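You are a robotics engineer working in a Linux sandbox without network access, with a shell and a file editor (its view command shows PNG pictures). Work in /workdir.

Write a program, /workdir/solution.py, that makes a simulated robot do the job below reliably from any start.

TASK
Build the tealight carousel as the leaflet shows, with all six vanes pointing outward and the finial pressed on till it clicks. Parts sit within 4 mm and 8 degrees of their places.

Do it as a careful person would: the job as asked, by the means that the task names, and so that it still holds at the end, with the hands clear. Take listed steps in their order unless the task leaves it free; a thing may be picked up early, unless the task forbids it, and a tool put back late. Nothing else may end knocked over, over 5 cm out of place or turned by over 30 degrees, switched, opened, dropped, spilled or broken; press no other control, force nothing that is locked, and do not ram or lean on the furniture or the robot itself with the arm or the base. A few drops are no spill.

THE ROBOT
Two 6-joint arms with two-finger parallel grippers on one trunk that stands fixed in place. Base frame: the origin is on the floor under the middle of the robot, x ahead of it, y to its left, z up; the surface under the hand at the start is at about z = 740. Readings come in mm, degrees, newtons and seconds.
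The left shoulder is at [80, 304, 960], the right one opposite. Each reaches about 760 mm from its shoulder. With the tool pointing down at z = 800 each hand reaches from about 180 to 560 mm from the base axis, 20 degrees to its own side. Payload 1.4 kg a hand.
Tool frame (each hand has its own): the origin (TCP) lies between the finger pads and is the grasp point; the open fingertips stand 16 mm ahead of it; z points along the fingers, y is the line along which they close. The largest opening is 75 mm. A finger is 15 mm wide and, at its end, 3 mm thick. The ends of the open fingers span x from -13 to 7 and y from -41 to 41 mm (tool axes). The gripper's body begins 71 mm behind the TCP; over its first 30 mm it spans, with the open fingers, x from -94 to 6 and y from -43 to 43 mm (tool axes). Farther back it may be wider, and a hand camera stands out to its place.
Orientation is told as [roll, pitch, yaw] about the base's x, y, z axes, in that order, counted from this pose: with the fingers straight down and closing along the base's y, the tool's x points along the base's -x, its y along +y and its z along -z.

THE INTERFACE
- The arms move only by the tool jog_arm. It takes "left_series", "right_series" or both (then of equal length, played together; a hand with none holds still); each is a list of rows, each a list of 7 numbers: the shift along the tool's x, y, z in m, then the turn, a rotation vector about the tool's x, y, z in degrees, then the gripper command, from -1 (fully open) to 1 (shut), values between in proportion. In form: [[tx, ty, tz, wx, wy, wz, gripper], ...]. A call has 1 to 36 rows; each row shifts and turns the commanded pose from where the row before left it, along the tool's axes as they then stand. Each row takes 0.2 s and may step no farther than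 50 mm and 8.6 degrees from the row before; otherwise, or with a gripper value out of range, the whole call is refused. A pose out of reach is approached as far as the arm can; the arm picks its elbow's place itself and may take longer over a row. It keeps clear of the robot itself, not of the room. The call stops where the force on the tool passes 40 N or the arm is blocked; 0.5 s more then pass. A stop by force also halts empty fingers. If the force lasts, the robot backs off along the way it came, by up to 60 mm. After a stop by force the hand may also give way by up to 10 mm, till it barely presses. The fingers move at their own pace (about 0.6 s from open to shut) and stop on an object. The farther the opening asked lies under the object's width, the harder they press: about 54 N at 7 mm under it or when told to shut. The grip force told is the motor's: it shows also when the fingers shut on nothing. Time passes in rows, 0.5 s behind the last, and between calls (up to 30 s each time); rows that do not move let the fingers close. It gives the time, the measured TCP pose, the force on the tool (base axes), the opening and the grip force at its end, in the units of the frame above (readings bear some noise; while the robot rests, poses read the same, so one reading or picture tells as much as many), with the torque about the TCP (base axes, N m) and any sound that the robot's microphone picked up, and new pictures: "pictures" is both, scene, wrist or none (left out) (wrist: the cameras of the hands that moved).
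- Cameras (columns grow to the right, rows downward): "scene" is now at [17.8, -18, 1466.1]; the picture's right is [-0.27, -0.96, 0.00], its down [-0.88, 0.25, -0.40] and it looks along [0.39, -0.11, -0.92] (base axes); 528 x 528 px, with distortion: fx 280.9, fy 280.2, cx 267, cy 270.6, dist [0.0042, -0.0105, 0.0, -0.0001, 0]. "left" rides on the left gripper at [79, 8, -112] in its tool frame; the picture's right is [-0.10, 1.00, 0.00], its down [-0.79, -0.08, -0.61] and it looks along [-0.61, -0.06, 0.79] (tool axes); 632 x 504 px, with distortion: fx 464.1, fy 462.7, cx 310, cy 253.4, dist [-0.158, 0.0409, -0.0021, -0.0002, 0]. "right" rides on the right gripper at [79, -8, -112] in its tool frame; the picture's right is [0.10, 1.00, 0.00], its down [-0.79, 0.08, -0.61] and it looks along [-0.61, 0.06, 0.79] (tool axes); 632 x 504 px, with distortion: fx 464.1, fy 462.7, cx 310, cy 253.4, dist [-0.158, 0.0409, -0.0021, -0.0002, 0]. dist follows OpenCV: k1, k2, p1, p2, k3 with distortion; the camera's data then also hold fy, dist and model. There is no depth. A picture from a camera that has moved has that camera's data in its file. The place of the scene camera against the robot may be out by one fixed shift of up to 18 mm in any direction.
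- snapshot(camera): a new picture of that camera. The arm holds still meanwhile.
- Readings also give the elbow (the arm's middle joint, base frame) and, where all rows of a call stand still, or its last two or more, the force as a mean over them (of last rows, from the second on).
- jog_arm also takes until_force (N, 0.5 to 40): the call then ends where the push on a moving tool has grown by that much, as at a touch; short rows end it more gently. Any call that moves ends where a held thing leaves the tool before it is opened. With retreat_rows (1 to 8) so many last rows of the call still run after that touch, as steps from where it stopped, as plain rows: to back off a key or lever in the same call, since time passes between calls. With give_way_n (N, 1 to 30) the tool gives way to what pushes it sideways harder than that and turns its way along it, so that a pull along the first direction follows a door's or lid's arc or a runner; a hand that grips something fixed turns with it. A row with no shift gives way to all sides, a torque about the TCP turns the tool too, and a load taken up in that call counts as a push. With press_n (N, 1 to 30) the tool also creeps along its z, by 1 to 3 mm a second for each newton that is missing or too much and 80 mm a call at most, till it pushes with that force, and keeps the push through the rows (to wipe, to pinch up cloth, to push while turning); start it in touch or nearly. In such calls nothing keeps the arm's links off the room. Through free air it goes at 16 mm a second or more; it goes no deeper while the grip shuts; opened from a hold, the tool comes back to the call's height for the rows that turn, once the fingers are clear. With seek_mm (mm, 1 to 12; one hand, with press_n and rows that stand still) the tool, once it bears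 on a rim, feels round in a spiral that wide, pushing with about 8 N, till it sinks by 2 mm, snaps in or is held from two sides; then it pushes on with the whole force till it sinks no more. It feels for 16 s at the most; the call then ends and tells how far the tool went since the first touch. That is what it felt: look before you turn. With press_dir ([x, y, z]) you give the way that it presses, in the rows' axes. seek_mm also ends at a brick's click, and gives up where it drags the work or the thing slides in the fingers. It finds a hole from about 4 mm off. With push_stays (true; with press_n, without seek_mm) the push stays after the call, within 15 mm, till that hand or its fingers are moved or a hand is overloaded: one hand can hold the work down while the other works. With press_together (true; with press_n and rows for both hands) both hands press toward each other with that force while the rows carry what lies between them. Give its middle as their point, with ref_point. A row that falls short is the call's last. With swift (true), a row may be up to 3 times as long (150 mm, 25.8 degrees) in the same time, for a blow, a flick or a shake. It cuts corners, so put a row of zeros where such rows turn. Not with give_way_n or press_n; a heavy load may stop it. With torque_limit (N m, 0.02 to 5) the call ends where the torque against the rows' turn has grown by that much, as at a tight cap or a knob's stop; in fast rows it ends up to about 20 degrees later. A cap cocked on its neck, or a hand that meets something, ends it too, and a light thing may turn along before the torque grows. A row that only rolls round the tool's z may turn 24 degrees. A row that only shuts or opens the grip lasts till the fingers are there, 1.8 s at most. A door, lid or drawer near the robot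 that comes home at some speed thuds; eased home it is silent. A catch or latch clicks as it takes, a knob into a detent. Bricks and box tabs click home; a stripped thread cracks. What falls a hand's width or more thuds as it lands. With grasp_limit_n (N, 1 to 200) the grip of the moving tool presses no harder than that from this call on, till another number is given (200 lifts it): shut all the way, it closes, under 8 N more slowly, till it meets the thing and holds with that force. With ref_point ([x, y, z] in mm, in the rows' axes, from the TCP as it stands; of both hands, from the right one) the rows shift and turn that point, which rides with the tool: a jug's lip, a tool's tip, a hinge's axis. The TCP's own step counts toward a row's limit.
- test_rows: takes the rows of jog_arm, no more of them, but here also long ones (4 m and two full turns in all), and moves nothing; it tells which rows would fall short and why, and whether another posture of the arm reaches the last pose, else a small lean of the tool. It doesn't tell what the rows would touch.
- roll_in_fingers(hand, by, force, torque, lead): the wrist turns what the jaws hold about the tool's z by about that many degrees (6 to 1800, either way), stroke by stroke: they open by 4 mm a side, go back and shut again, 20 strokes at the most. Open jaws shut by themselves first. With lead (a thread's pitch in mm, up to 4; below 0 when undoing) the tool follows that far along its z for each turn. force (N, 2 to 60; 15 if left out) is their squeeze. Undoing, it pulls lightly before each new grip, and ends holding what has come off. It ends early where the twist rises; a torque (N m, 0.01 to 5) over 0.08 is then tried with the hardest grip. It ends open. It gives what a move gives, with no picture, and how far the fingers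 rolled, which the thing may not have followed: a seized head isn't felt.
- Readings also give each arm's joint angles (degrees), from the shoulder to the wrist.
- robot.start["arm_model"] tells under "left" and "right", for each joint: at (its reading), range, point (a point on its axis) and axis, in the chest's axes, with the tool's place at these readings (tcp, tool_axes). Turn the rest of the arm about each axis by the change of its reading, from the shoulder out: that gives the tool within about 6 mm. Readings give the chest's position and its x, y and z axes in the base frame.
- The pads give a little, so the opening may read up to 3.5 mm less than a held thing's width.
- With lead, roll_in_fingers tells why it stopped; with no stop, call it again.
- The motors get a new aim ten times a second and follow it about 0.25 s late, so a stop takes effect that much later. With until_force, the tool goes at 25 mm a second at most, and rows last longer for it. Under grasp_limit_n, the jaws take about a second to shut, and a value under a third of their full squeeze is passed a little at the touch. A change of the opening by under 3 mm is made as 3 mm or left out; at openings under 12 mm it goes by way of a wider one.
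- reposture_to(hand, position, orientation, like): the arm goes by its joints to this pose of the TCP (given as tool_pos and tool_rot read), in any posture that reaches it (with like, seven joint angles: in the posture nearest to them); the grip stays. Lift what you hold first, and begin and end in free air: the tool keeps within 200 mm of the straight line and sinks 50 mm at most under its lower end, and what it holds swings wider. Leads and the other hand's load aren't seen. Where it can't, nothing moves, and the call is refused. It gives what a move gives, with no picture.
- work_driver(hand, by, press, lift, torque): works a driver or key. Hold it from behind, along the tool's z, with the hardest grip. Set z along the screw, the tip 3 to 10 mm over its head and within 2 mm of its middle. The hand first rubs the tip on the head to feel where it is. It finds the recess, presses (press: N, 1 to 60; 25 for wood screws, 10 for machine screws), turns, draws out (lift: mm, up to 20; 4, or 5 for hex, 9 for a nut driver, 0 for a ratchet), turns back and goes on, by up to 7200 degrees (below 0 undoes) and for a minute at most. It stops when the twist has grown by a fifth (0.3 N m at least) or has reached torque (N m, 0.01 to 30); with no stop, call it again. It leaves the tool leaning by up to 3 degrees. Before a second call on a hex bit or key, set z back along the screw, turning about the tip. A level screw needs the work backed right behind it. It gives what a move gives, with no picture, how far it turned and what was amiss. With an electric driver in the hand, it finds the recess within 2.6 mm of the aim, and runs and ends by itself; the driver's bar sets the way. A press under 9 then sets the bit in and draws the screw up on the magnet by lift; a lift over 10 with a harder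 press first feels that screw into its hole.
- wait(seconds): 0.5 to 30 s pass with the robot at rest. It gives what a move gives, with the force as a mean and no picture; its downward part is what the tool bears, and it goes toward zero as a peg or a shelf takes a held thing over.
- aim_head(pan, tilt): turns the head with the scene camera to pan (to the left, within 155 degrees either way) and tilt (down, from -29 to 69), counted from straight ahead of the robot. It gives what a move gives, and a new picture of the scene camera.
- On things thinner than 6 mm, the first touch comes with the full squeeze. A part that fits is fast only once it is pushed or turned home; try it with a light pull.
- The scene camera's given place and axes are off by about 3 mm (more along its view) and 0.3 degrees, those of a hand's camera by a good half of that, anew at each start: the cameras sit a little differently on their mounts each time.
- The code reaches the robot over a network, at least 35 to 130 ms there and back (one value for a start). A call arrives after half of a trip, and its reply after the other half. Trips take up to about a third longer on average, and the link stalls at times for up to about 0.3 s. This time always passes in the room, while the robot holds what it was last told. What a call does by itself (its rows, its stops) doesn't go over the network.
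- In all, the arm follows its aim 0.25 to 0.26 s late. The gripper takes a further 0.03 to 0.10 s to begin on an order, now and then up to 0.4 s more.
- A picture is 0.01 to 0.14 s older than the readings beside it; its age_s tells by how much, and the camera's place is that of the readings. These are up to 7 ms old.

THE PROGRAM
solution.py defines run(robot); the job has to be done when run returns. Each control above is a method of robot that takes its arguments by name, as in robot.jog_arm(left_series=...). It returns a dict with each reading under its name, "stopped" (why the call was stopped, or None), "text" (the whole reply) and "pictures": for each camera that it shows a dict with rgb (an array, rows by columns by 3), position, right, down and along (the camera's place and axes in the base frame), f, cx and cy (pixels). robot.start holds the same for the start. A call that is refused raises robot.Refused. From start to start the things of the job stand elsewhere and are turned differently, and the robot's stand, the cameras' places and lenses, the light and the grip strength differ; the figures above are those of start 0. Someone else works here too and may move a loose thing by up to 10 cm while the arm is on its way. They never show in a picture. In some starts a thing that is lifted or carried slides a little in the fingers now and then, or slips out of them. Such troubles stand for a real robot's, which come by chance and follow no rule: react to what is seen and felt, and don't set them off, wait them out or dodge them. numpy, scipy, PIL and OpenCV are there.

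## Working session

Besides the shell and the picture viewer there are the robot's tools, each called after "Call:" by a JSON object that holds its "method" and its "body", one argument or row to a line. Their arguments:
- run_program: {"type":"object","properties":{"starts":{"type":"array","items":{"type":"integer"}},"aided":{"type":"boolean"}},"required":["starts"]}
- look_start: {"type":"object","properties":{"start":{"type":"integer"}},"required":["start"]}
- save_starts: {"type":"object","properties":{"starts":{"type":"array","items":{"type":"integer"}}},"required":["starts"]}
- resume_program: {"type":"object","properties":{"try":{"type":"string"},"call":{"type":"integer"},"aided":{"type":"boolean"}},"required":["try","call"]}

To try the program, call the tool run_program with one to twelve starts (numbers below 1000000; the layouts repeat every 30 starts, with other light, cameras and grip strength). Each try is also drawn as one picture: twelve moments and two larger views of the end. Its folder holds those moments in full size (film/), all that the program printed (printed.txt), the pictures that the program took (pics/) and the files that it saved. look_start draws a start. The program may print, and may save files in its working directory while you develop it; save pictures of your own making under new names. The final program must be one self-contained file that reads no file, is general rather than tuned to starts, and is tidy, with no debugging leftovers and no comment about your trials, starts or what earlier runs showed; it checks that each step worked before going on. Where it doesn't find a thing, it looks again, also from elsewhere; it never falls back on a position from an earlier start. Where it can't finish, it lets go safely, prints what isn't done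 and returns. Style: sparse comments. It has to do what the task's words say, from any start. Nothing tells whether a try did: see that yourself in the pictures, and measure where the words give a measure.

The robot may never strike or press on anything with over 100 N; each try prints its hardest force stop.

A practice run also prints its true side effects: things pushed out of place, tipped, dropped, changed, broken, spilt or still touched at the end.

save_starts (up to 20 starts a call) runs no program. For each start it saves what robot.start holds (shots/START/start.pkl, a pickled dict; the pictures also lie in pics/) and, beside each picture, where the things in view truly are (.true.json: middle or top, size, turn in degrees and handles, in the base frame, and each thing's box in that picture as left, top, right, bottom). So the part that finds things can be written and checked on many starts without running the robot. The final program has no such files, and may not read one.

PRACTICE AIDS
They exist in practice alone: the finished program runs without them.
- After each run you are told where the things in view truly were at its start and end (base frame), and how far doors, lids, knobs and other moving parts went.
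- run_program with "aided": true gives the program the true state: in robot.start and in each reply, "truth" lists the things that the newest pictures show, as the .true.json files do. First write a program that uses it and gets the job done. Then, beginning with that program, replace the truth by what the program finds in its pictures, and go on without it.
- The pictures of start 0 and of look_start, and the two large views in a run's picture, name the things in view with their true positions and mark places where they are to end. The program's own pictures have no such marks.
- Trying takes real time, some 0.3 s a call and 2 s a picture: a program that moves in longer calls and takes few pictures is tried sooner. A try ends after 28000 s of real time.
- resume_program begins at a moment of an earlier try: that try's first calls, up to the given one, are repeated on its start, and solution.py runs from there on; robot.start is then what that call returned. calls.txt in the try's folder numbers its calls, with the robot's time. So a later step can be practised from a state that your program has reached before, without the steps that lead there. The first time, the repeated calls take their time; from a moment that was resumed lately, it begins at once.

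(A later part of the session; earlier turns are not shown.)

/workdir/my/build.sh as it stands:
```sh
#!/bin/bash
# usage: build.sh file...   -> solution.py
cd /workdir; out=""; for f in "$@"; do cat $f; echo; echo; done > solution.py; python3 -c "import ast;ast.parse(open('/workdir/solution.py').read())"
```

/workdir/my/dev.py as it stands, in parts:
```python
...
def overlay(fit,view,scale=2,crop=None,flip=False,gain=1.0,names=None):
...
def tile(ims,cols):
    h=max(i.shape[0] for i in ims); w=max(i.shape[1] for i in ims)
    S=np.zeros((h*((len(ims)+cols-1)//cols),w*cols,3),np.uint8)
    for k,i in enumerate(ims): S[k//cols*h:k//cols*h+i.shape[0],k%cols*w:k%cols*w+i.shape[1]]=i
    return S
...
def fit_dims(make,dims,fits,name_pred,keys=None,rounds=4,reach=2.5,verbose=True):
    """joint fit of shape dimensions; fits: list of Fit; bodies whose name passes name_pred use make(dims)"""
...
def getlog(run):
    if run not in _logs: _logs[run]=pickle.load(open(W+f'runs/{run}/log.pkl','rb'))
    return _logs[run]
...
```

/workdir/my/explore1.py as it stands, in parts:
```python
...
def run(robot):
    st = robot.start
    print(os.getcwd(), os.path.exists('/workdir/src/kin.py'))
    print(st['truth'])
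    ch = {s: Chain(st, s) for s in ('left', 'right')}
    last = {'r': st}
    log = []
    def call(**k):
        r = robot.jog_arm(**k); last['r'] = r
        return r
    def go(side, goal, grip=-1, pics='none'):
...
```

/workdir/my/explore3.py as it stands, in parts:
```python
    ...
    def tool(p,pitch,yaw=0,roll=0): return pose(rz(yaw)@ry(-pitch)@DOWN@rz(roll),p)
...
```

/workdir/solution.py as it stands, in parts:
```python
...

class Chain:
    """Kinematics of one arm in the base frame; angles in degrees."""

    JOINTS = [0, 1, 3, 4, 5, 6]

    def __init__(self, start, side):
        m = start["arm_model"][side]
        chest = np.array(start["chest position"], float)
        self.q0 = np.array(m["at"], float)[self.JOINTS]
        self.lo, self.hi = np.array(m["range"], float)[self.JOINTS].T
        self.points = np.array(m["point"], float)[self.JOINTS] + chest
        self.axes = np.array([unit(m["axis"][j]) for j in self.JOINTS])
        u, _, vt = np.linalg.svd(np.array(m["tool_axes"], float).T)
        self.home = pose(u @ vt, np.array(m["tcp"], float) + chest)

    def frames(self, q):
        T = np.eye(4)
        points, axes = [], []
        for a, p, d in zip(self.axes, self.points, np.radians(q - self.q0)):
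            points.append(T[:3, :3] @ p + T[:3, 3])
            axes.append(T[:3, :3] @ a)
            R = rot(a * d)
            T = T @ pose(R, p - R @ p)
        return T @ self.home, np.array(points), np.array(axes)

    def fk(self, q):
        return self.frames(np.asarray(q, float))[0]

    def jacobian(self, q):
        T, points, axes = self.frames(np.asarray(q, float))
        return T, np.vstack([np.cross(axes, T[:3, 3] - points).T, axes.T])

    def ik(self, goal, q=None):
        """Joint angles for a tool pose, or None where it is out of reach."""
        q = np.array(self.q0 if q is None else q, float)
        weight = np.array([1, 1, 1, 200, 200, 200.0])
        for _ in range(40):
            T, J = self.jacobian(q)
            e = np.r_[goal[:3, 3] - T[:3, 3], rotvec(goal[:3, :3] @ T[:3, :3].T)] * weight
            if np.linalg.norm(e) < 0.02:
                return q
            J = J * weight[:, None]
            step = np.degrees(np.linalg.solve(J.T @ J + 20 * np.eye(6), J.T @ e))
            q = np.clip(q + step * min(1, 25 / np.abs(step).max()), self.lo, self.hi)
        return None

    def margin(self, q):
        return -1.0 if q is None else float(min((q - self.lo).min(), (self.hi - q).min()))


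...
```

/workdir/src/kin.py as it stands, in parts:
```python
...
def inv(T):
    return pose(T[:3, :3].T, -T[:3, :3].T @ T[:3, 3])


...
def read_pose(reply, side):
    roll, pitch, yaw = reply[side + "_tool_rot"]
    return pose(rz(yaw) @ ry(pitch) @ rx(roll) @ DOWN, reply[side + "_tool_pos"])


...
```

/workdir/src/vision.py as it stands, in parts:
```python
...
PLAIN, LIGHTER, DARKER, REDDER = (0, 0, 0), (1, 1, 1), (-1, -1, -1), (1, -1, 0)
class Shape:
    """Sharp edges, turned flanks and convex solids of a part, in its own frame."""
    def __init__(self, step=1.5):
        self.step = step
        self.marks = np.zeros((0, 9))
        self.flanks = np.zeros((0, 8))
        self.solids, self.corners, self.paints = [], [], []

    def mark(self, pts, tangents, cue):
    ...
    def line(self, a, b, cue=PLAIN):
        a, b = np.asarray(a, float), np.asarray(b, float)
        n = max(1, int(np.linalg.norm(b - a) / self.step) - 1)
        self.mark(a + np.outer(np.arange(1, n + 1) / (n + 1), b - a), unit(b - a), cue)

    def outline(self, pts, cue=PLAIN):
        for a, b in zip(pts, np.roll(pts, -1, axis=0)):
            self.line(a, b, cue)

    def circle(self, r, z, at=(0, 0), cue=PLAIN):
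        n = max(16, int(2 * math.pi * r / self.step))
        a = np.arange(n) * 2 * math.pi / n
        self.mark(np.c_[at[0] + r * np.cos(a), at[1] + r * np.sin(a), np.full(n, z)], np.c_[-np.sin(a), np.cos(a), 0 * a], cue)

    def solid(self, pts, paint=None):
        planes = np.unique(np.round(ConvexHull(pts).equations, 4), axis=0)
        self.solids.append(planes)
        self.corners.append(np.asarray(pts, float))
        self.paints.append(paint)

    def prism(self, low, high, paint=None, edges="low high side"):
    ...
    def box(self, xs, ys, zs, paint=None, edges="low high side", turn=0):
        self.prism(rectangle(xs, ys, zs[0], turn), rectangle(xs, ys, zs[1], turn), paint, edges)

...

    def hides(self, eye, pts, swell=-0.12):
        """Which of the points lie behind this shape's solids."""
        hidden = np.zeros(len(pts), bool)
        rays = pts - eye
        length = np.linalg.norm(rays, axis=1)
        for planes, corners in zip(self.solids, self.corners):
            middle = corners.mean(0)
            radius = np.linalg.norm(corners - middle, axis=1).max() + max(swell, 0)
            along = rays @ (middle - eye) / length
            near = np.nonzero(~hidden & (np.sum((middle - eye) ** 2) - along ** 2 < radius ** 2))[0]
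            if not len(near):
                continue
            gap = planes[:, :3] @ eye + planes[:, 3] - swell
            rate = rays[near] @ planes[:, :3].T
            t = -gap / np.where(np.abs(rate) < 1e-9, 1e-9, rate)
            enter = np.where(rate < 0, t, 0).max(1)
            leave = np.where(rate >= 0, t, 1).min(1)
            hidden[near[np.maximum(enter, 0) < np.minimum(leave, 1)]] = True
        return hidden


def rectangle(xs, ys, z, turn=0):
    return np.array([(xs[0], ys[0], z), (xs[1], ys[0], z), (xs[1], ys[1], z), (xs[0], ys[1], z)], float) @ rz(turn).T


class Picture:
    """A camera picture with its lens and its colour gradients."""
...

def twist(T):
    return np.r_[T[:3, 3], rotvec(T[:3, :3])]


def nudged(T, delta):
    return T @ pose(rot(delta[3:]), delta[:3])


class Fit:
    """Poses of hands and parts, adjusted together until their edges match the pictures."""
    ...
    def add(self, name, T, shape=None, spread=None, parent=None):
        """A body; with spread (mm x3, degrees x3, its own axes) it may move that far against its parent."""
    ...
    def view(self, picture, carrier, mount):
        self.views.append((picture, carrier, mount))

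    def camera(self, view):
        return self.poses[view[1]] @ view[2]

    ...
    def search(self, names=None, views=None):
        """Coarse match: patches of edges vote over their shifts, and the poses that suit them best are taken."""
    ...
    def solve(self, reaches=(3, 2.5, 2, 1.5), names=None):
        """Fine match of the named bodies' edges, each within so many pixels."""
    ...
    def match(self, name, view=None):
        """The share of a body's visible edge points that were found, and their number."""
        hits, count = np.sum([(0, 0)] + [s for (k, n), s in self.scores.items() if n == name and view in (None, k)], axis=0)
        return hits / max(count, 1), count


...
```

View /workdir/my/a.png

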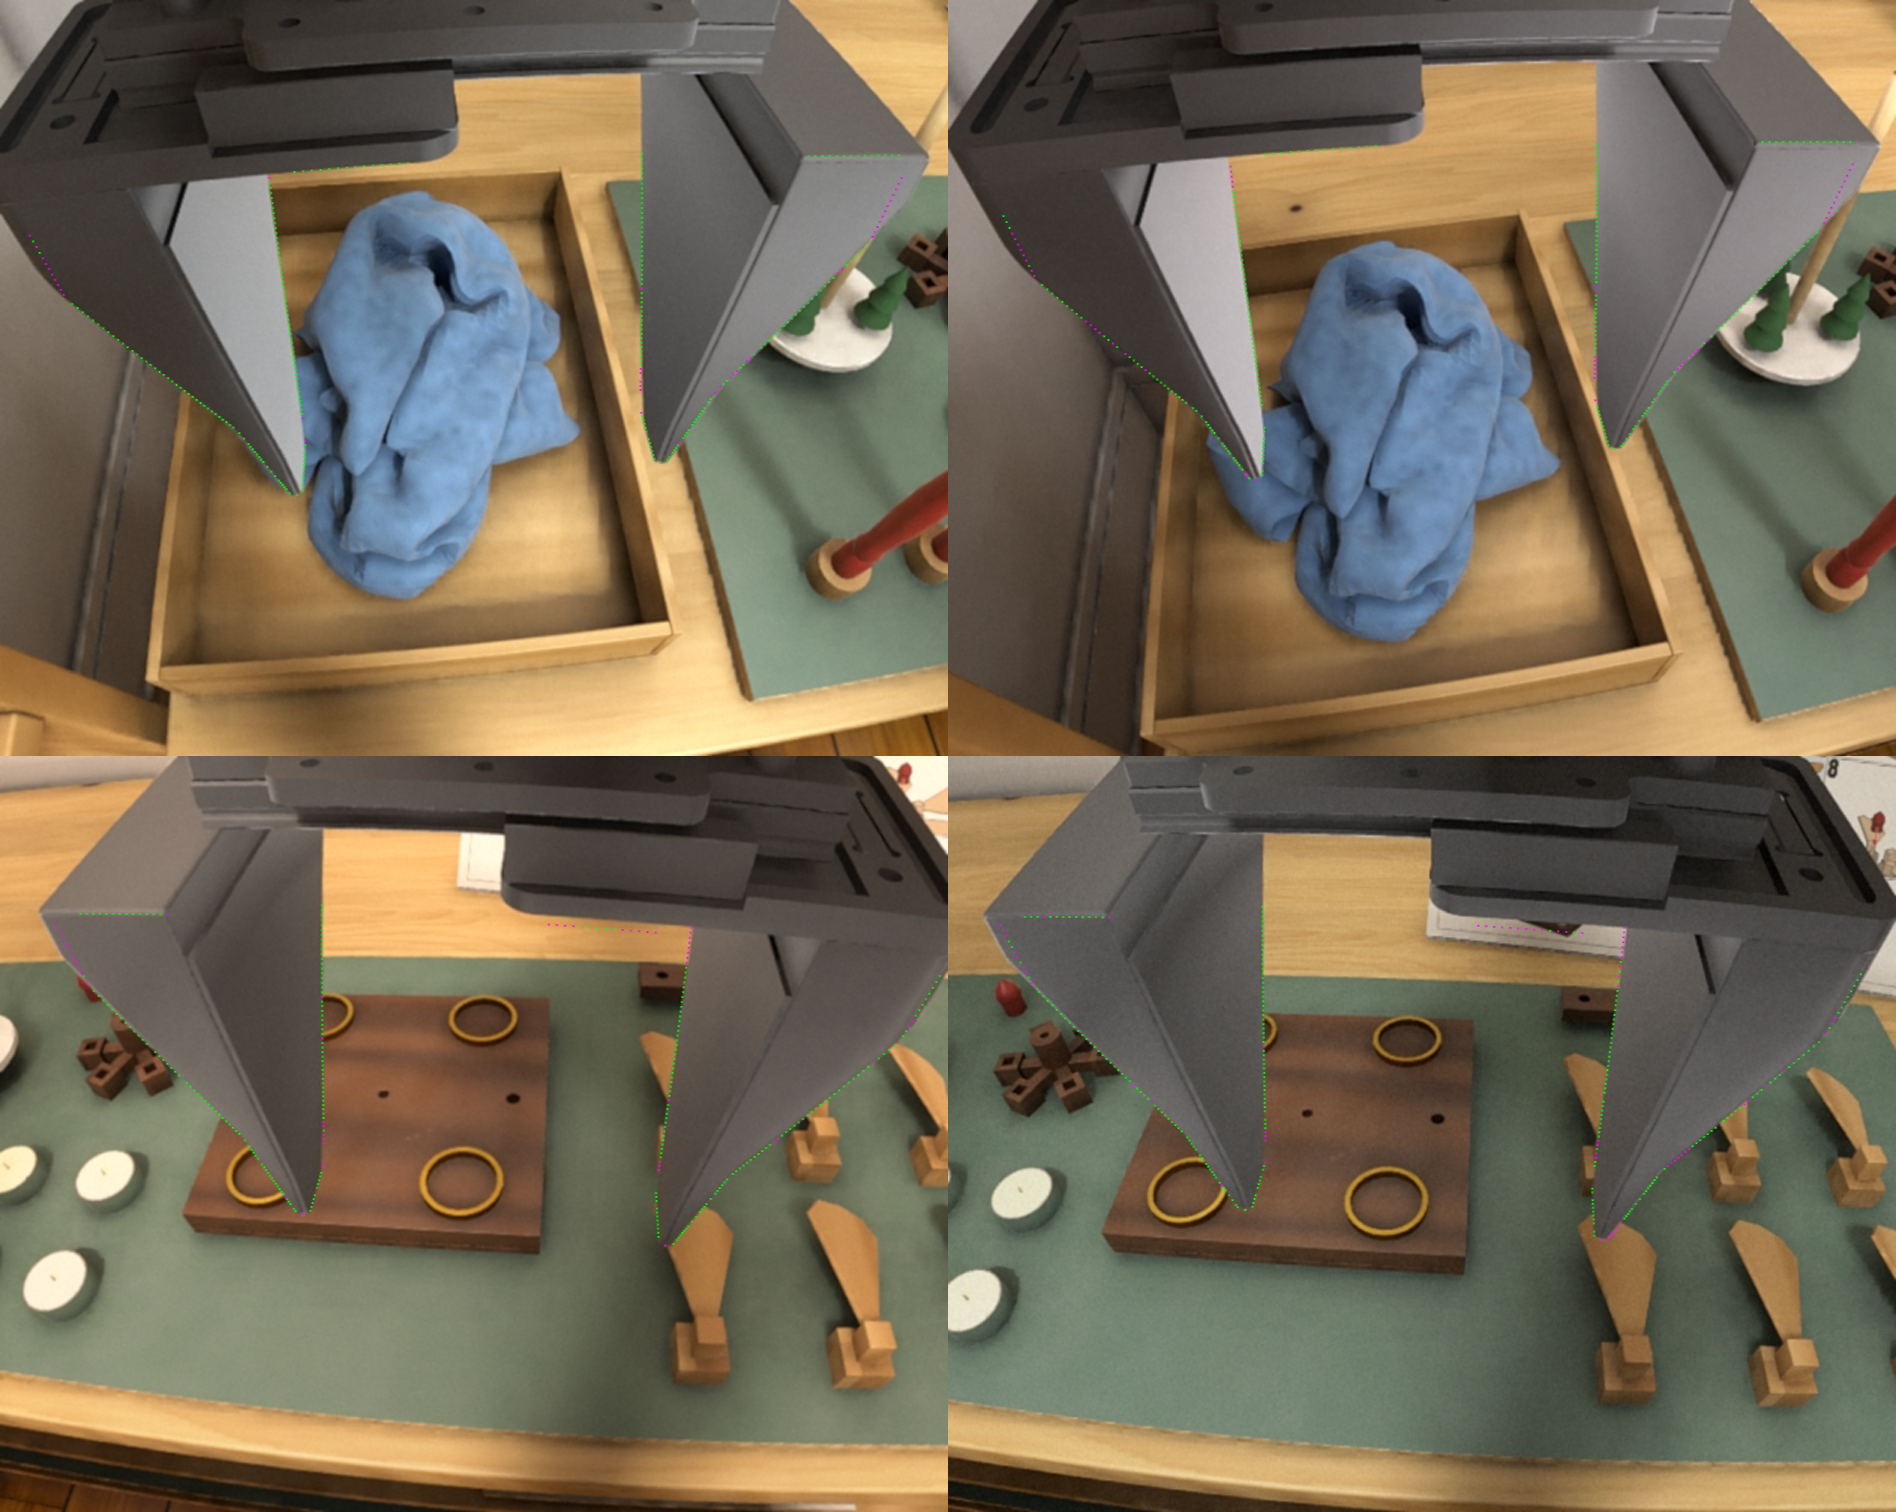

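```bash
cd /workdir && cat > my/fitfinger.py <<'E'
exec(open('/workdir/my/dev.py').read())
def mk(d,o=75):
    s=Shape(1.0)
    for g in (-1,1):
        P=lambda x,y,z:(x,g*(o/2+y),z)
        xb=lambda z:d['xb']+(16-z)*d['sb']/100
        fr=[(d['xf'],d['zt']),(d['xm'],2),(d['xe'],-30)]
        for (x0,z0),(x1,z1) in zip(fr,fr[1:]): s.line(P(x0,0,z0),P(x1,0,z1))
        s.line(P(d['xf'],0,d['zt']),P(xb(d['zt']),0,d['zt']))
        out=[(d['t0'],d['zt']),(d['t1'],-11.5),(d['t2'],-46)]
        for (t0,z0),(t1,z1) in zip(out,out[1:]): s.line(P(xb(z0),t0,z0),P(xb(z1),t1,z1))
        if g>0: s.line(P(xb(d['ze']),2,d['ze']),P(xb(d['ze']),17,d['ze']))
        else: s.line(P(10,-35,d['zc']),P(10,-12,d['zc']))
    return s
D=dict(xb=6.4,sb=5,xf=-7.7,xm=-17,xe=-38.6,zt=16.2,t0=2.4,t1=6,t2=18.3,ze=-64,zc=-65.3)
fits=[]
Mi=np.diag([1.,-1,1,1]); Mc=np.diag([-1.,1,1,1])
for s in range(0,30):
    st=pickle.load(open(W+f'shots/{s}/start.pkl','rb'))
    for side in ('left','right'):
        data=dict(st['pictures'][side]); pic=Picture(data); m=inv(read_pose(st,side))@pic.read
        if side=='left':
            data['rgb']=np.ascontiguousarray(data['rgb'][:,::-1]); data['cx']=631-data['cx']; data['dist']=np.array(data['dist'])*[1,1,1,-1,1]; pic=Picture(data); m=Mi@m@Mc
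        f=Fit(); f.add('g',np.eye(4),mk(D)); f.add('cam',m,None,(1.5,1.5,1.5,.17,.17,.17)); f.view(pic,'cam',np.eye(4)); f.m=m; fits.append(f)
        f.search().solve((4,4,3,3))
d=fit_dims(mk,D,fits,lambda n:True,rounds=6,reach=4)
for f in fits: f.search().solve((3,3))
d=fit_dims(mk,d,fits,lambda n:True,rounds=10,reach=2.5)
for k in (0,1):
    E=np.array([np.r_[f.poses['cam'][:3,3]-f.m[:3,3],np.degrees(twist(inv(f.m)@f.poses['cam'])[3:])] for f in fits[k::2]])
    print(E.mean(0),E.std(0)); print(np.array([f.match('g')[0] for f in fits[k::2]]))
    print(np.corrcoef(E[:,:3].T,np.array([f.m[:3,3] for f in fits[k::2]]).T)[:3,3:])
print('sd',np.sqrt(np.diag(fits[0].cover))*[1,1,1,57,57,57])
cv2.imwrite(W+'my/a.png',tile([overlay(f,f.views[0],1.3,crop=(0,170,632,504),flip=True) for f in fits[4:8]],2))
E
time python3 my/fitfinger.py
```

```text
xb=6.64(0.23) sb=5.47(0.35) xf=-5.02(0.21) xm=-18.54(0.21) xe=-38.67(0.21) zt=17.32(0.13) t0=2.27(0.10) t1=5.91(0.06) t2=18.03(0.17) ze=-62.78(0.16) zc=-64.35(0.17)
xb=6.61(0.23) sb=5.36(0.38) xf=-4.98(0.21) xm=-18.28(0.21) xe=-38.50(0.21) zt=16.98(0.13) t0=2.29(0.10) t1=5.82(0.07) t2=18.01(0.18) ze=-63.07(0.17) zc=-64.69(0.18)
[-0.02  0.1   0.57  0.11 -0.05 -0.19] [1.21 0.98 1.16 0.15 0.06 0.12]
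[0.96 0.89 0.93 0.87 0.95 0.96 0.96 0.95 0.95 0.91 0.98 0.93 0.92 0.91 0.93 0.95 0.94 0.95 0.97 0.94 0.98 0.94 0.91 0.93 0.94 0.93 0.89 0.91 0.89 0.9 ]
[[-0.22 -0.04  0.01]
 [-0.21 -0.51  0.3 ]
 [ 0.34 -0.02 -0.1 ]]
[ 0.01  0.32  1.06 -0.06 -0.01 -0.13] [1.42 1.04 1.99 0.09 0.08 0.13]
[0.95 0.9  0.96 0.83 0.9  0.87 0.86 0.96 0.95 0.91 0.98 0.95 0.92 0.94 0.89 0.9  0.85 0.91 0.95 0.93 0.97 0.97 0.91 0.91 0.98 0.92 0.92 0.88 0.95 0.94]
[[-0.6  -0.04 -0.11]
 [-0.14 -0.35 -0.  ]
 [ 0.06  0.21 -0.28]]
sd [0.36 0.17 0.08 0.1  0.13 0.06]
real	0m15.669s
user	0m15.290s
sys	0m0.576s
```

View /workdir/my/a.png

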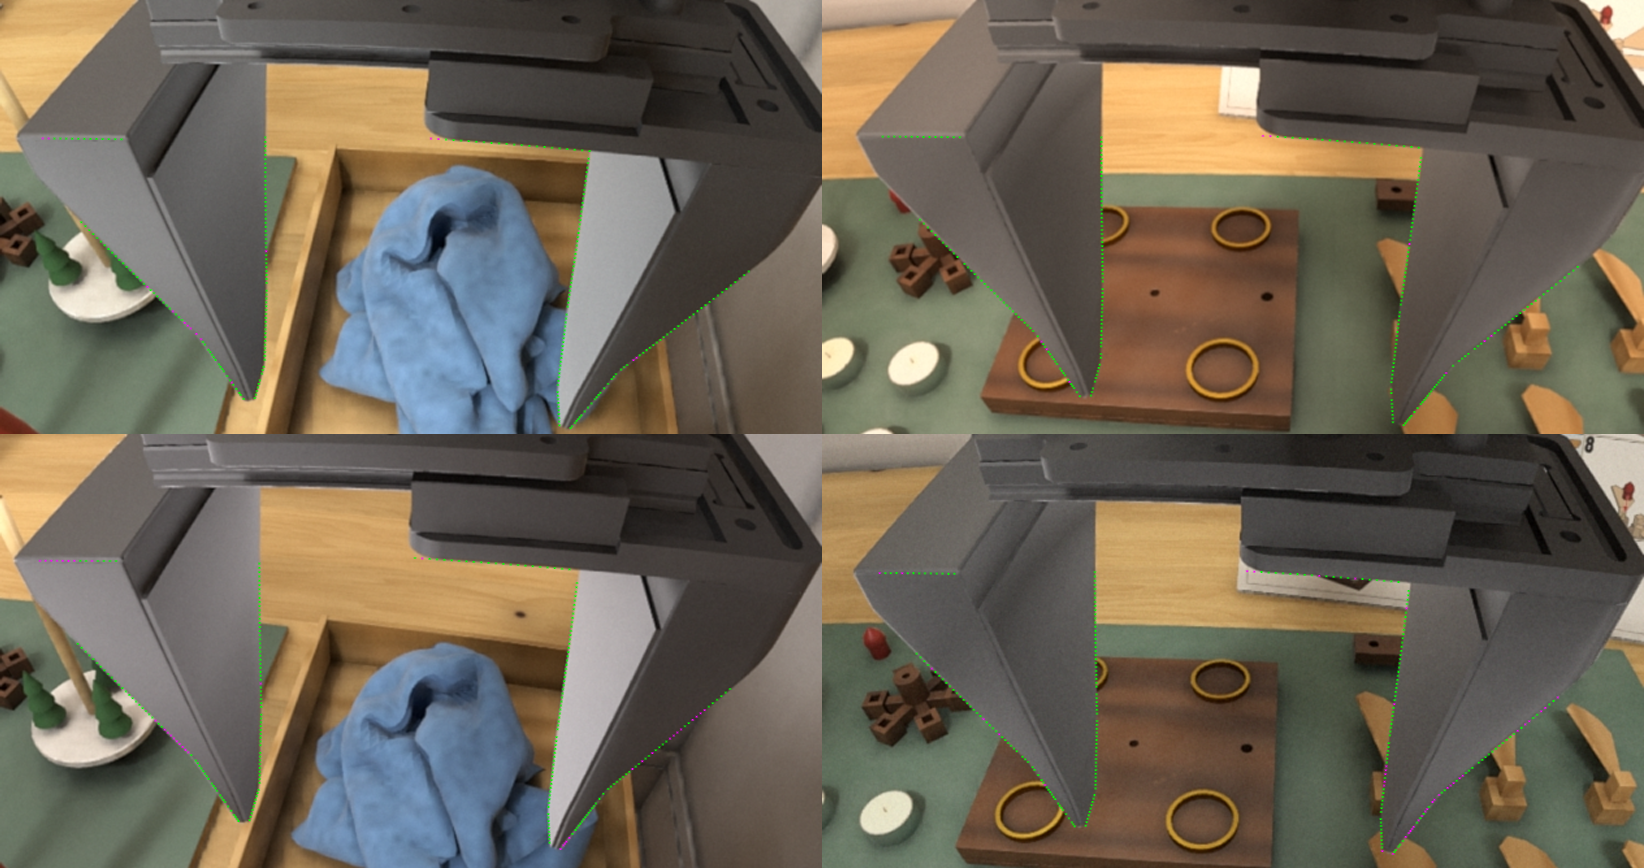

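```bash
cd /workdir && cp src/kin.py my/kin_old.py && cat > src/kin.py <<'E'
"""Builds the tealight carousel: finds the parts with the hand cameras, then fits them together by sight and touch."""
import math

import cv2
import numpy as np
from scipy.spatial import ConvexHull, cKDTree
from scipy.spatial.transform import Rotation

DOWN = np.diag([-1.0, 1.0, -1.0])


def unit(v):
    v = np.asarray(v, float)
    return v / max(np.linalg.norm(v), 1e-12)


def rot(vec):
    return cv2.Rodrigues(np.asarray(vec, float))[0]


def rotvec(R):
    return Rotation.from_matrix(R).as_rotvec()


def rx(deg):
    return rot([math.radians(deg), 0, 0])


def ry(deg):
    return rot([0, math.radians(deg), 0])


def rz(deg):
    return rot([0, 0, math.radians(deg)])


def pose(R=None, p=(0, 0, 0)):
    T = np.eye(4)
    if R is not None:
        T[:3, :3] = R
    T[:3, 3] = p
    return T


def shift(x=0.0, y=0.0, z=0.0):
    return pose(None, (x, y, z))


def spin(deg):
    return pose(rz(deg))


def inv(T):
    return pose(T[:3, :3].T, -T[:3, :3].T @ T[:3, 3])


def apply(T, pts):
    return np.asarray(pts, float) @ T[:3, :3].T + T[:3, 3]


def twist(T):
    return np.r_[T[:3, 3], rotvec(T[:3, :3])]


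def nudged(T, delta):
    return T @ pose(rot(delta[3:]), delta[:3])


def heading(T):
    return math.degrees(math.atan2(T[1, 0] - T[0, 1], T[0, 0] + T[1, 1]))


def tilt(T):
    return math.degrees(math.acos(np.clip(T[2, 2], -1, 1)))


def wrap(deg, period=360):
    return (deg + period / 2) % period - period / 2


def read_pose(reply, side):
    roll, pitch, yaw = reply[side + "_tool_rot"]
    return pose(rz(yaw) @ ry(pitch) @ rx(roll) @ DOWN, reply[side + "_tool_pos"])


class Chain:
    """Kinematics of one arm in the base frame, for many postures at once; angles in degrees."""

    JOINTS = [0, 1, 3, 4, 5, 6]
    SQUARE = np.array([0, 0, 90, 90, 90, 0.0])

    def __init__(self, start, side):
        model = start["arm_model"][side]
        chest = np.array(start["chest position"], float)
        self.rest = np.array(model["at"], float)[self.JOINTS]
        self.low, self.high = np.array(model["range"], float)[self.JOINTS].T
        self.points = np.array(model["point"], float)[self.JOINTS] + chest
        self.axes = np.array([unit(model["axis"][j]) for j in self.JOINTS])
        u, _, vt = np.linalg.svd(np.array(model["tool_axes"], float).T)
        self.home = pose(u @ vt, np.array(model["tcp"], float) + chest)
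        (tool,), (joints,) = self.frames(self.SQUARE)
        wrist = np.array([joints[5, 0], joints[0, 1], joints[4, 2]])
        self.foot = joints[0]
        self.wrist = apply(pose(DOWN, tool[:3, 3] * [1, 0, 1]), 0 * wrist) * 0 + (wrist - tool[:3, 3]) @ DOWN * [1, 0, 1]
        self.links = np.diff([complex(p[0], p[2]) for p in (*joints[:4], wrist)])
        self.rest, self.points, self.home = self.SQUARE, np.c_[joints[:, 0], np.full(6, joints[0, 1]), joints[:, 2]], pose(DOWN, wrist - DOWN @ self.wrist)
        self.axes = np.array([(0, 0, 1), (0, 1, 0), (0, 1, 0), (0, 1, 0), (-1, 0, 0), (0, 0, -1)], float)
E
cat > src/kin_tail.txt <<'E'
E
python3 - <<'E'
s=open('/workdir/src/kin.py').read()
s=s[:s.index('class Chain:')]+'''class Chain:
    """Kinematics of one arm in the base frame, for many postures at once; angles in degrees."""

    JOINTS = [0, 1, 3, 4, 5, 6]

    def __init__(self, start, side):
        model = start["arm_model"][side]
        at = np.array(model["at"], float)[self.JOINTS]
        points = np.array(model["point"], float)[self.JOINTS] + start["chest position"]
        self.low, self.high = np.array(model["range"], float)[self.JOINTS].T
        self.home = read_pose(start, side)
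        self.foot = points[0]
        roll_axis = unit(model["axis"][6])
        wrist = points[5] + roll_axis * ((points[4] - points[5]) @ roll_axis)
        self.wrist = (wrist - start["chest position"] - model["tcp"]) @ np.array(model["tool_axes"], float).T * [1, 0, 1]
        flat = (np.vstack([points[:4], wrist]) - self.foot) @ rz(at[0])
        # The links as complex numbers (out + i up) in the arm's plane, with all joints at zero.
        self.links = np.diff(flat[:, 0] + 1j * flat[:, 2]) * np.exp(1j * np.radians(np.cumsum(np.r_[0, at[1:4]])))

    def frames(self, q):
        """Tool poses, and the places of shoulder, elbow and both wrist joints."""
        q = np.atleast_2d(q)
        pitch = np.cumsum(np.c_[np.zeros(len(q)), q[:, 1:4]], axis=1)
        flat = np.cumsum(self.links * np.exp(-1j * np.radians(pitch)), axis=1)
        swing = np.radians(q[:, :1])
        points = self.foot + np.stack([flat.real * np.cos(swing), flat.real * np.sin(swing), flat.imag], -1)
        hand = Rotation.from_euler("YXZ", np.c_[pitch[:, 3] - 180, 90 - q[:, 4], -q[:, 5]], degrees=True)
        T = np.tile(np.eye(4), (len(q), 1, 1))
        T[:, :3, :3] = (Rotation.from_rotvec(swing * [0, 0, 1]) * hand).as_matrix() @ DOWN
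        T[:, :3, 3] = points[:, 3] - T[:, :3, :3] @ self.wrist
        return T, points

    def fk(self, q):
        T = self.frames(q)[0]
        return T[0] if np.ndim(q) == 1 else T

    def ik(self, goal):
        T = np.reshape(goal, (-1, 4, 4))
        wrist = T[:, :3, :3] @ self.wrist + T[:, :3, 3] - self.foot
        swing = np.arctan2(wrist[:, 1], wrist[:, 0])
        hand = Rotation.from_rotvec(-swing[:, None] * [0, 0, 1]) * Rotation.from_matrix(T[:, :3, :3] @ DOWN)
        pitch, yaw, roll = hand.as_euler("YXZ").T
        offset, upper, lower, last = self.links
        span = np.hypot(wrist[:, 0], wrist[:, 1]) + 1j * wrist[:, 2] - offset + last * np.exp(-1j * pitch)
        bend = np.arccos(np.clip((np.abs(span) ** 2 - abs(upper) ** 2 - abs(lower) ** 2) / (2 * abs(upper * lower)), -1, 1))
        elbow = bend + np.angle(lower / upper)
        shoulder = np.angle((upper + lower * np.exp(-1j * elbow)) / span)
        q = np.degrees(np.c_[swing, shoulder, elbow, pitch + np.pi - shoulder - elbow, np.pi / 2 - yaw, -roll])
        return q[0] if np.ndim(goal) == 2 else q

    def margin(self, q):
        """Degrees left to the nearest joint stop; a stretched or folded elbow counts as one."""
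        low, high = self.low + [0, 0, 25, 0, 20, 0], self.high - [0, 0, 30, 0, 20, 0]
        return np.minimum(q - low, high - q).min(-1)
'''
open('/workdir/src/kin.py','w').write(s)
v=open('/workdir/src/vision.py').read()
v=v.replace('''def twist(T):
    return np.r_[T[:3, 3], rotvec(T[:3, :3])]


def nudged(T, delta):
    return T @ pose(rot(delta[3:]), delta[:3])


''','')
open('/workdir/src/vision.py','w').write(v)
E
rm src/kin_tail.txt
python3 - <<'E'
exec(open('/workdir/my/dev.py').read())
for s in (0,2,19):
  st=pickle.load(open(W+f'shots/{s}/start.pkl','rb'))
  for side in ('left','right'):
    c=Chain(st,side); q=np.array(st[side+'_joint angles'])[c.JOINTS]
    print(side,c.foot,c.wrist,c.links, twist(inv(c.fk(q))@c.home)*[1,1,1,57,57,57], c.ik(c.home)-q)
st=pickle.load(open(W+f'shots/2/start.pkl','rb'))
for side in ('left','right'):
    c=Chain(st,side); E=[]
    for e in getlog('005_start2'):
        r=e[-1]; q=np.array(r[side+'_joint angles'])[c.JOINTS]; E.append(np.r_[c.ik(read_pose(r,side))-q,twist(inv(c.fk(q))@read_pose(r,side))[:3]])
    print(np.mean(E,0),np.std(E,0))
    Q=np.random.uniform(c.low+[100,30,20,0,0,0],c.high-[100,30,0,0,0,0],(1000,6)); print(np.percentile(np.abs(c.ik(c.fk(Q))-Q).max(1),[50,80,90]))
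E
```

```text
left [ 60.1 299.9 919.1] [ -43.96    0.   -166.26] [ 18.15 +40.9j   -3.12+263.62j -53.74+222.91j  -0.08 +73.99j] [-25.59 124.11  -0.55  -0.07   0.06  -1.39] [24.66  6.17 -7.36  1.27 -0.52 23.26]
right [  60.1 -300.1  919.1] [ -43.94   -0.   -166.36] [ 19.96 +40.9j    0.01+263.98j -60.01+244.96j  -0.04 +73.96j] [-0.14  0.04 -0.24 -0.   -0.07  0.1 ] [-0.01 -0.03 -0.04 -0.   -0.02  0.09]
left [ 60.  300.1 919.2] [ -43.97   -0.   -166.29] [ 18.45 +40.9j   -2.61+263.65j -54.67+226.26j  -0.16 +73.99j] [-21.44 112.5    0.21   0.49  -0.08  -1.59] [22.58  5.07 -5.98  0.83 -0.04 20.98]
right [  60.  -299.9  919.2] [ -43.96    0.   -166.33] [ 20.   +40.9j   -0.03+264.02j -60.01+245.02j   0.01 +73.98j] [ 0.17 -0.35 -0.    0.   -0.    0.1 ] [-0.1  -0.04  0.04  0.    0.   -0.  ]
left [ 60.1 300.2 918.9] [ -44.02   -0.   -166.35] [ 10.61 +40.9j  -12.03+262.78j -38.22+128.85j  -0.45 +73.94j] [-118.56  222.85   -3.81   -0.79    0.09   -1.49] [ 57.93  43.03 -81.1   38.16  -1.63  56.43]
right [  60.1 -299.8  918.9] [ -43.99   -0.   -166.29] [ 20.03 +40.9j   -0.01+263.97j -60.06+244.97j   0.06 +73.98j] [-0.26 -0.22 -0.08 -0.06 -0.09 -0.  ] [-0.06 -0.05  0.04 -0.08 -0.03 -0.06]
[ -3.69   5.38  -3.93  -1.43  15.46  15.66  29.   -25.6  -81.93] [ 38.34   0.39   0.46   0.85  16.3    7.81  92.95 148.13 161.08]
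[  0.   0. 180.]
[-0.01 -0.02  0.04 -0.03  0.01 -0.02  0.06 -0.12  0.04] [0.03 0.05 0.07 0.05 0.05 0.05 0.25 0.23 0.21]
[  0.   0. 180.]
```

```bash
cd /workdir && python3 - <<'E'
import pickle
for s in (2,19):
  st=pickle.load(open(f'shots/{s}/start.pkl','rb')); m=st['arm_model']['left']; print(m['at'],m['range'],m['axis'], st['left_tool_pos'],st['left_tool_rot'])
E
```

```text
[-11.31, 7.56, 0.0, 98.24, 75.55, 90.04, -10.5] [[-148.0, 173.0], [-88.0, 118.0], [0.0, 0.0], [2.0, 175.0], [-88.0, 88.0], [2.0, 178.0], [-118.0, 118.0]] [[0.0, 0.0, -1.0], [-0.1961, 0.9806, 0.0], [0.0, 0.0, 0.0], [-0.1961, 0.9806, 0.0], [-0.1961, 0.9806, 0.0], [0.9803, 0.1961, -0.0236], [0.0232, 0.0039, 0.9997]] [311.3, 358.5, 973.4] [-0.2, 1.3, 0.8]
[-28.97, 5.61, 0.0, 95.02, 80.05, 90.84, -28.21] [[-148.0, 173.0], [-88.0, 118.0], [0.0, 0.0], [2.0, 175.0], [-88.0, 88.0], [2.0, 178.0], [-118.0, 118.0]] [[0.0, 0.0, -1.0], [-0.4843, 0.8749, 0.0], [0.0, 0.0, 0.0], [-0.4843, 0.8749, 0.0], [-0.4843, 0.8749, 0.0], [0.8748, 0.4843, -0.0118], [0.0174, -0.0072, 0.9998]] [273.0, 444.4, 997.1] [0.4, 1.0, 0.7]
```

```bash
cd /workdir && python3 - <<'E'
s=open('/workdir/src/kin.py').read()
s=s.replace('''        self.low, self.high = np.array(model["range"], float)[self.JOINTS].T
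''','''        self.low, self.high = np.array(model["range"], float)[self.JOINTS].T
        self.low[0], self.high[0] = -100, 100
''').replace('@ rz(at[0])','@ rz(at[0] * model["axis"][0][2])')
s=s.replace('for many postures at once; angles in degrees.','for many postures at once; degrees, signed as on the right arm.')
open('/workdir/src/kin.py','w').write(s)

v=open('/workdir/src/vision.py').read()
v=v.replace('''        hidden = np.zeros(len(pts), bool)
        rays = pts - eye
        length = np.linalg.norm(rays, axis=1)
        for planes, corners in zip(self.solids, self.corners):
            middle = corners.mean(0)
            radius = np.linalg.norm(corners - middle, axis=1).max() + max(swell, 0)
            along = rays @ (middle - eye) / length
            near = np.nonzero(~hidden & (np.sum((middle - eye) ** 2) - along ** 2 < radius ** 2))[0]
            if not len(near):
                continue
''','''        hidden = np.zeros(len(pts), bool)
        rays = pts - eye
        towards = self.balls[:, :3] - eye
        along = towards @ rays.T / np.linalg.norm(rays, axis=1)
        close = (towards ** 2).sum(1)[:, None] - along ** 2 < (self.balls[:, 3:] + max(swell, 0)) ** 2
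        for k in np.nonzero(close.any(1))[0]:
            planes, near = self.solids[k], np.nonzero(close[k])[0]
''')
v=v.replace('''        self.solids, self.corners, self.paints = [], [], []
''','''        self.balls = np.zeros((0, 4))
        self.solids, self.corners, self.paints = [], [], []
''')
v=v.replace('''        planes = np.unique(np.round(ConvexHull(pts).equations, 4), axis=0)
        self.solids.append(planes)
        self.corners.append(np.asarray(pts, float))
        self.paints.append(paint)
''','''        pts = np.asarray(pts, float)
        self.solids.append(np.unique(np.round(ConvexHull(pts).equations, 4), axis=0))
        self.corners.append(pts)
        self.paints.append(paint)
        self.balls = np.vstack([self.balls, np.r_[pts.mean(0), np.linalg.norm(pts - pts.mean(0), axis=1).max()]])
''')
v=v.replace('''    def hides(self''','''    def distances(self, pts):
        """Roughly how far the points lie outside each solid."""
        return np.array([(pts @ planes[:, :3].T + planes[:, 3]).max(1) for planes in self.solids])

    def skin(self, spacing=4.0):
        """Points spread over the solids' surfaces."""
        pts = []
        for corners in self.corners:
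            for a, b, c in corners[ConvexHull(corners).simplices]:
                n = int(max(np.linalg.norm([b - a, c - b, a - c], axis=1)) / spacing) + 1
                u, v = np.nonzero(np.tri(n + 1)[::-1])
                pts.append(a + np.outer(u / n, b - a) + np.outer(v / n, c - a))
        pts = np.vstack(pts)
        return pts[np.unique(np.round(pts / spacing), axis=0, return_index=True)[1]]

    def hides(self''')
open('/workdir/src/vision.py','w').write(v)
E
cat > src/shapes.py <<'E'
MAT, WHITE, RED, WALNUT, BEECH, BRASS, FIR = range(7)
SLAB, RING_TOP = 22.0, 28.2
RINGS = [(x, y) for x in (66, -66) for y in (-56, 56)]
POST_SPAN, POST_LENGTH, TENON = 80.0, 168.0, 14.0
SHOULDER, PIN_TOP = 193.0, 238.0
HUB_HEIGHT, SOCKET_RADIUS, SOCKET_TOP = 36.0, 36.0, 16.0


def base_shape():
    s = Shape(2.0)
    s.box((-95, 95), (-100, 100), (0, SLAB), WALNUT, "high side")
    for at in RINGS:
        s.circle(19.5, RING_TOP, at, DARKER)
        s.circle(22.5, RING_TOP, at, LIGHTER)
        for k in range(12):
            bar = rectangle((19.9, 21.7), (-5.6, 5.6), 0, 30 * k) + [*at, 0]
            s.prism(bar + [0, 0, SLAB], bar + [0, 0, RING_TOP - 0.3], BRASS, "")
    s.circle(3.25, SLAB, cue=DARKER)
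    for y in (-POST_SPAN, POST_SPAN):
        s.circle(4.2, SLAB, (0, y), DARKER)
    return s


def tealight_shape():
    s = Shape(1.0)
    s.turned([(19, 0), (19, 13)], rims=(0,))
    s.turned([(19, 13), (19, 16)], WHITE, flanks=False)
    s.circle(18.7, 16, cue=LIGHTER)
    return s


def turntable_shape():
    s = Shape()
    s.turned([(2, 0), (3, 1.5), (3, 21.8)])
    s.turned([(46, 21.8), (46, 27)], WHITE, (0, 1))
    s.turned([(4.4, 27), (4.4, SHOULDER)], BEECH, (1,))
    s.turned([(2.85, SHOULDER), (2.85, PIN_TOP - 2), (1.85, PIN_TOP)], BRASS, (2,))
    for k in range(3):
        at = (rz(120 * k) @ [30, 0, 0])[:2]
        s.turned([(11.7, 33.7), (6.3, 47)], FIR, (0,), at)
        s.turned([(9.6, 47), (4, 62)], FIR, at=at)
        s.turned([(6.3, 62), (0.2, 78.4)], FIR, at=at)
    return s


def post_shape():
    s = Shape(1.0)
    body = [(8, TENON), (8, 29.5), (5.65, 34), (7.2, 40), (5.8, 46), (6.5, 58), (7.4, 71), (7.6, 84)]
    s.turned(body + [(r, POST_LENGTH - z) for r, z in body[-2::-1]], RED, (0, 14), cue=REDDER)
    tenon = [(3, 0), (4, 1.5), (4, TENON)]
    s.turned(tenon, rims=(0,))
    s.turned([(r, POST_LENGTH - z) for r, z in tenon[::-1]], rims=(2,))
    return s


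def beam_shape():
    s = Shape(2.0)
    s.box((-13, 13), (-96, 96), (0, 12), WALNUT)
    s.circle(5.2, 12, cue=DARKER)
    for y in (-POST_SPAN, POST_SPAN):
        s.circle(4.3, 12, (0, y), DARKER)
    return s


def hub_shape():
    s = Shape(1.0)
    s.turned([(11, 0), (11, HUB_HEIGHT)], WALNUT, (1,))
    s.circle(3.1, HUB_HEIGHT, cue=DARKER)
    for turn in range(0, 360, 60):
        s.box((SOCKET_RADIUS - 9, SOCKET_RADIUS + 9), (-9, 9), (0, SOCKET_TOP), WALNUT, turn=turn)
        s.outline(rectangle((SOCKET_RADIUS - 4.2, SOCKET_RADIUS + 4.2), (-4.2, 4.2), SOCKET_TOP, turn), DARKER)
        s.box((8, SOCKET_RADIUS - 8), (-5, 5), (2, 12.5), WALNUT, "high", turn)
    return s


def vane_shape():
    s = Shape(1.0)
    s.box((-6.6, 6.6), (-6.5, 6.5), (0, 18.2), BEECH)
    s.box((-4, 4), (-4, 4), (-12.5, 0), edges="side")
    s.prism(rectangle((-3, 3), (-3, 3), -14), rectangle((-4, 4), (-4, 4), -12.5), edges="low")
    half = [(5, 4.4), (66.1, 25.75), (75.85, 17.05)]
    rim = [(u, -w) for u, w in half] + [(79, 0)] + half[::-1]
    blade = pose(ry(0.6) @ rx(28.3), (0, 0, 10.7))
    s.prism(*[apply(blade, [(u, w, z) for u, w in rim]) for z in (-1.3, 1.3)], BEECH, "low high")
    return s


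def finial_shape():
    s = Shape(0.8)
    s.turned([(8.7, 0), (8.7, 12), (10, 16.4), (8, 23), (0.3, 31.5)], RED, (0,), cue=REDDER)
    return s


def hand_shape(opening, side):
    """Fingers and gripper body in the tool frame, with the edges that the hand's own camera sees."""
    s = Shape(1.0)
    levels = [(16.2, 6.6, -5, 2.3), (1.2, 7.4, -18.3, 4.1), (-12.3, 8.1, -26.8, 5.8), (-46.8, 10, -48.6, 18), (-63.9, 10.9, -59.5, 18.5)]
    for sign in (-1, 1):
        slices = np.array([[(x, sign * (opening / 2 + y), z) for x, y in ((front, 0), (back, 0), (back, thick), (front, thick))]
                           for z, back, front, thick in levels])
        s.solid(np.vstack(slices[:3]))
        s.solid(np.vstack(slices[2:]))
        for a, b in (((0, 0), (0, 1)), ((0, 0), (1, 0)), ((1, 0), (2, 0)), ((0, 2), (2, 2)), ((2, 2), (3, 2))):
            s.line(slices[a], slices[b])
        if (sign > 0) == (side == "right"):
            s.line(slices[4, 1], slices[4, 2])
        else:
            s.line((10, sign * (opening / 2 - 23), -65.5), (10, sign * (opening / 2 - 2), -65.5))
    s.box((-94, 10), (-opening / 2 - 22, opening / 2 + 22), (-76, -65.6), edges="")
    s.box((-94, 8), (-45, 45), (-100, -71), edges="")
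    s.box((-79, -9), (-35, 35), (-200, -100), edges="")
    return s


def hand_balls(opening):
    """Balls (centre, radius) that fill the hand and its camera."""
    balls = [(79, 0, -112, 30), (45, 0, -118, 12), (15, 0, -125, 14), (-44, 0, -125, 40)]
    for z, thick in ((14, 2.5), (9, 3.2), (3, 4), (-4, 5), (-12, 6), (-22, 9.5), (-34, 14), (-48, 18)):
        back, front = 7 - thick / 2, thick / 2 - 7 + 0.68 * (z - 16)
        for x in np.linspace(front, back, int((back - front) / (thick + 2)) + 2):
            balls += [(x, sign * (opening + thick) / 2, z, thick / 2 + 0.5) for sign in (-1, 1)]
    wide = max(35, opening / 2 + 10)
    balls += [(x, y, -77, 13) for x in np.linspace(-84, 0, 7) for y in np.linspace(-wide, wide, 7)]
    return np.array(balls, float)
E
cat > src/arm.py <<'E'
# How far the command has to lead each joint, rising and falling, before the joint follows.
LEAD_UP = np.array([0.42, 1.15, 0.62, 0.9, 0.7, 0.85])
LEAD_DOWN = np.array([0.42, 1.6, 1.1, 0.9, 0.7, 0.85])
# Millimetres that a degree of each joint is worth at the hand.
LEVER = np.array([7.0, 7.0, 6.0, 4.5, 4.0, 3.0])
WIDE_OPEN = 75.0


def lead(way):
    return (LEAD_UP - LEAD_DOWN) / 2 + way * (LEAD_UP + LEAD_DOWN) / 2


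class Arm:
    """One arm: its readings, the command that it trails, and how far off its camera has found the readings."""

    def __init__(self, robot, side):
        self.robot, self.side = robot, side
        self.chain = Chain(robot.start, side)
        self.aim = self.chain.ik(self.chain.home)
        self.grip = -1.0
        self.held = None
        self.error, self.seen_at = np.eye(4), None
        self.take(robot.start)
        self.calibrate(Picture(robot.start["pictures"][side]))

    def take(self, reply):
        self.reply = reply
        self.read = read_pose(reply, self.side)
        self.q = self.chain.ik(self.read)
        self.opening = float(reply[self.side + "_opening"])
        self.force = np.array(reply[self.side + "_wrist_force"], float)

    def calibrate(self, picture):
        """Places the camera on the hand by the outline of the fingers."""
        self.mount = inv(self.read) @ picture.read
        fit = Fit()
        fit.add("hand", np.eye(4), hand_shape(self.opening, self.side))
        fit.shapes["hand"].balls = np.zeros((0, 4))
        fit.add("camera", self.mount, spread=(1.6, 1.6, 1.6, 0.17, 0.17, 0.17))
        fit.view(picture, "camera", np.eye(4))
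        self.calibrated = fit.search().solve().match("hand")[0] > 0.65
        if self.calibrated:
            self.mount = fit.poses["camera"]

    @property
    def pose(self):
        return self.read @ self.error

    def doubt(self):
        moved = 100 if self.seen_at is None else np.abs(self.q - self.seen_at).max()
        return [min(0.6 + 0.15 * moved, 5)] * 3 + [min(0.2 + 0.05 * moved, 3 if self.seen_at is None else 1.6)] * 3

    def joints_for(self, T):
        return self.chain.ik(T @ inv(self.error))

    def balls(self, q, opening=None, load=None):
        """Centres and radii of balls that fill forearm, hand and load, for each posture."""
        T, joints = self.chain.frames(q)
        T = T @ self.error
        own = hand_balls(self.opening if opening is None else opening)
        if load is not None:
            own = np.vstack([own, np.c_[load, np.ones(len(load))]])
        along = np.linspace(0, 1, 6)[:, None]
        links = np.concatenate([joints[:, 1:2] + along * (joints[:, 2:3] - joints[:, 1:2]), joints[:, 3:]], 1)
        centres = own[:, :3] @ T[:, :3, :3].transpose(0, 2, 1) + T[:, None, :3, 3]
        return np.concatenate([links, centres], 1), np.r_[np.full(7, 46.0), own[:, 3]]

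    def send(self, aims, still=1, **options):
        """Commands a series of postures, one to a row."""
        rows = []
        for aim in aims:
            step = twist(inv(self.chain.fk(self.aim)) @ self.chain.fk(aim))
            count = int(max(np.linalg.norm(step[:3]) / 44, np.linalg.norm(step[3:]) / 0.135)) + 1
            stations = self.chain.fk(np.linspace(self.aim, aim, count + 1))
            steps = [twist(inv(a) @ b) for a, b in zip(stations, stations[1:])]
            rows += [[*(s[:3] / 1000), *np.degrees(s[3:])] for s in steps]
            self.aim = np.array(aim)
        rows = [[float(v) for v in row] + [self.grip] for row in rows + [[0] * 6] * still]
        for first in range(0, len(rows), 36):
            self.take(self.robot.jog_arm(**{self.side + "_series": rows[first:first + 36]}, **options))
            if self.reply["stopped"]:
                self.aim = self.q.copy()
                return False
        return True

    def follow(self, path, pace=30.0, free=True, **options):
        """Moves along a path of postures at so many mm a row, leading each joint by its friction."""
        path = np.vstack([self.q, path])
        aims, way = [], np.zeros(6)
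        for a, b in zip(path, path[1:]):
            length = np.linalg.norm((b - a) * LEVER)
            turned = np.clip((b - a) / 0.3, -1, 1)
            if not aims:
                aims.append(a + lead(0.7 * turned))
            way = turned
            count = int(length / pace + (1 if length < 2 * pace else 2))
            share = np.arange(1, count + 1) / count
            share = share if count < 4 else share - 0.1 * np.sin(2 * np.pi * share)
            aims += [a + s * (b - a) + lead(way) for s in share]
        done = self.send(aims, **options)
        if done and free:
            self.resync(way * (np.abs(path[-1] - path[-2]) > 0.8))
        return done

    def resync(self, way):
        """Corrects the tracked command by where the joints have come to rest in free air."""
        ahead = self.aim - self.q
        ahead += 0.6 * np.abs(way) * (lead(way) - ahead)
        self.aim = self.q + np.clip(ahead, -LEAD_DOWN - 0.15, LEAD_UP + 0.15)

    def line(self, T, pace=12.0, **options):
        """Moves the hand straight to a pose."""
        start = self.pose
        step = np.r_[T[:3, 3] - start[:3, 3], rotvec(start[:3, :3].T @ T[:3, :3])]
        count = int(np.linalg.norm(step[:3]) / (2 * pace)) + 1
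        poses = [pose(start[:3, :3] @ rot(s * step[3:]), start[:3, 3] + s * step[:3]) for s in np.arange(1, count + 1) / count]
        return self.follow(self.joints_for(np.array(poses)), pace, **options)

    def fingers(self, opening, **options):
        self.grip = float(np.clip(1 - 2 * opening / WIDE_OPEN, -1, 1))
        self.send([], still=2, **options)

    def picture(self):
        reply = self.robot.snapshot(camera=self.side)
        return Picture(reply["pictures"][self.side])
E
cat > my/exp5.py <<'E'
import pickle
def run(robot):
    np.set_printoptions(precision=2, suppress=True, linewidth=200)
    out=open('out.txt','w')
    arms={s:Arm(robot,s) for s in ('left','right')}
    log=[]
    for s,yaws in (('right',(-35,0,35)),('left',(-45,-10))):
        a=arms[s]; print(s,a.calibrated,file=out)
        for y in yaws:
            G=pose(rz(y)@DOWN,np.r_[(a.chain.foot+rz(y)@[235,0,0])[:2],1010])
            q=a.joints_for(G); a.follow([q]); print(s,y,a.chain.margin(q),a.q-q,a.read[:3,3]-G[:3,3],a.reply['stopped'],'reach' in a.reply['text'],file=out)
            r=robot.snapshot(camera=s); log.append((s,a.read,a.mount,a.opening,r['pictures'][s]))
    print(r['text'],list(r.keys()),file=out)
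    pickle.dump(log,open('log.pkl','wb'))
E
my/build.sh src/kin.py src/vision.py src/shapes.py src/arm.py my/exp5.py
```

```text
(no output)
```

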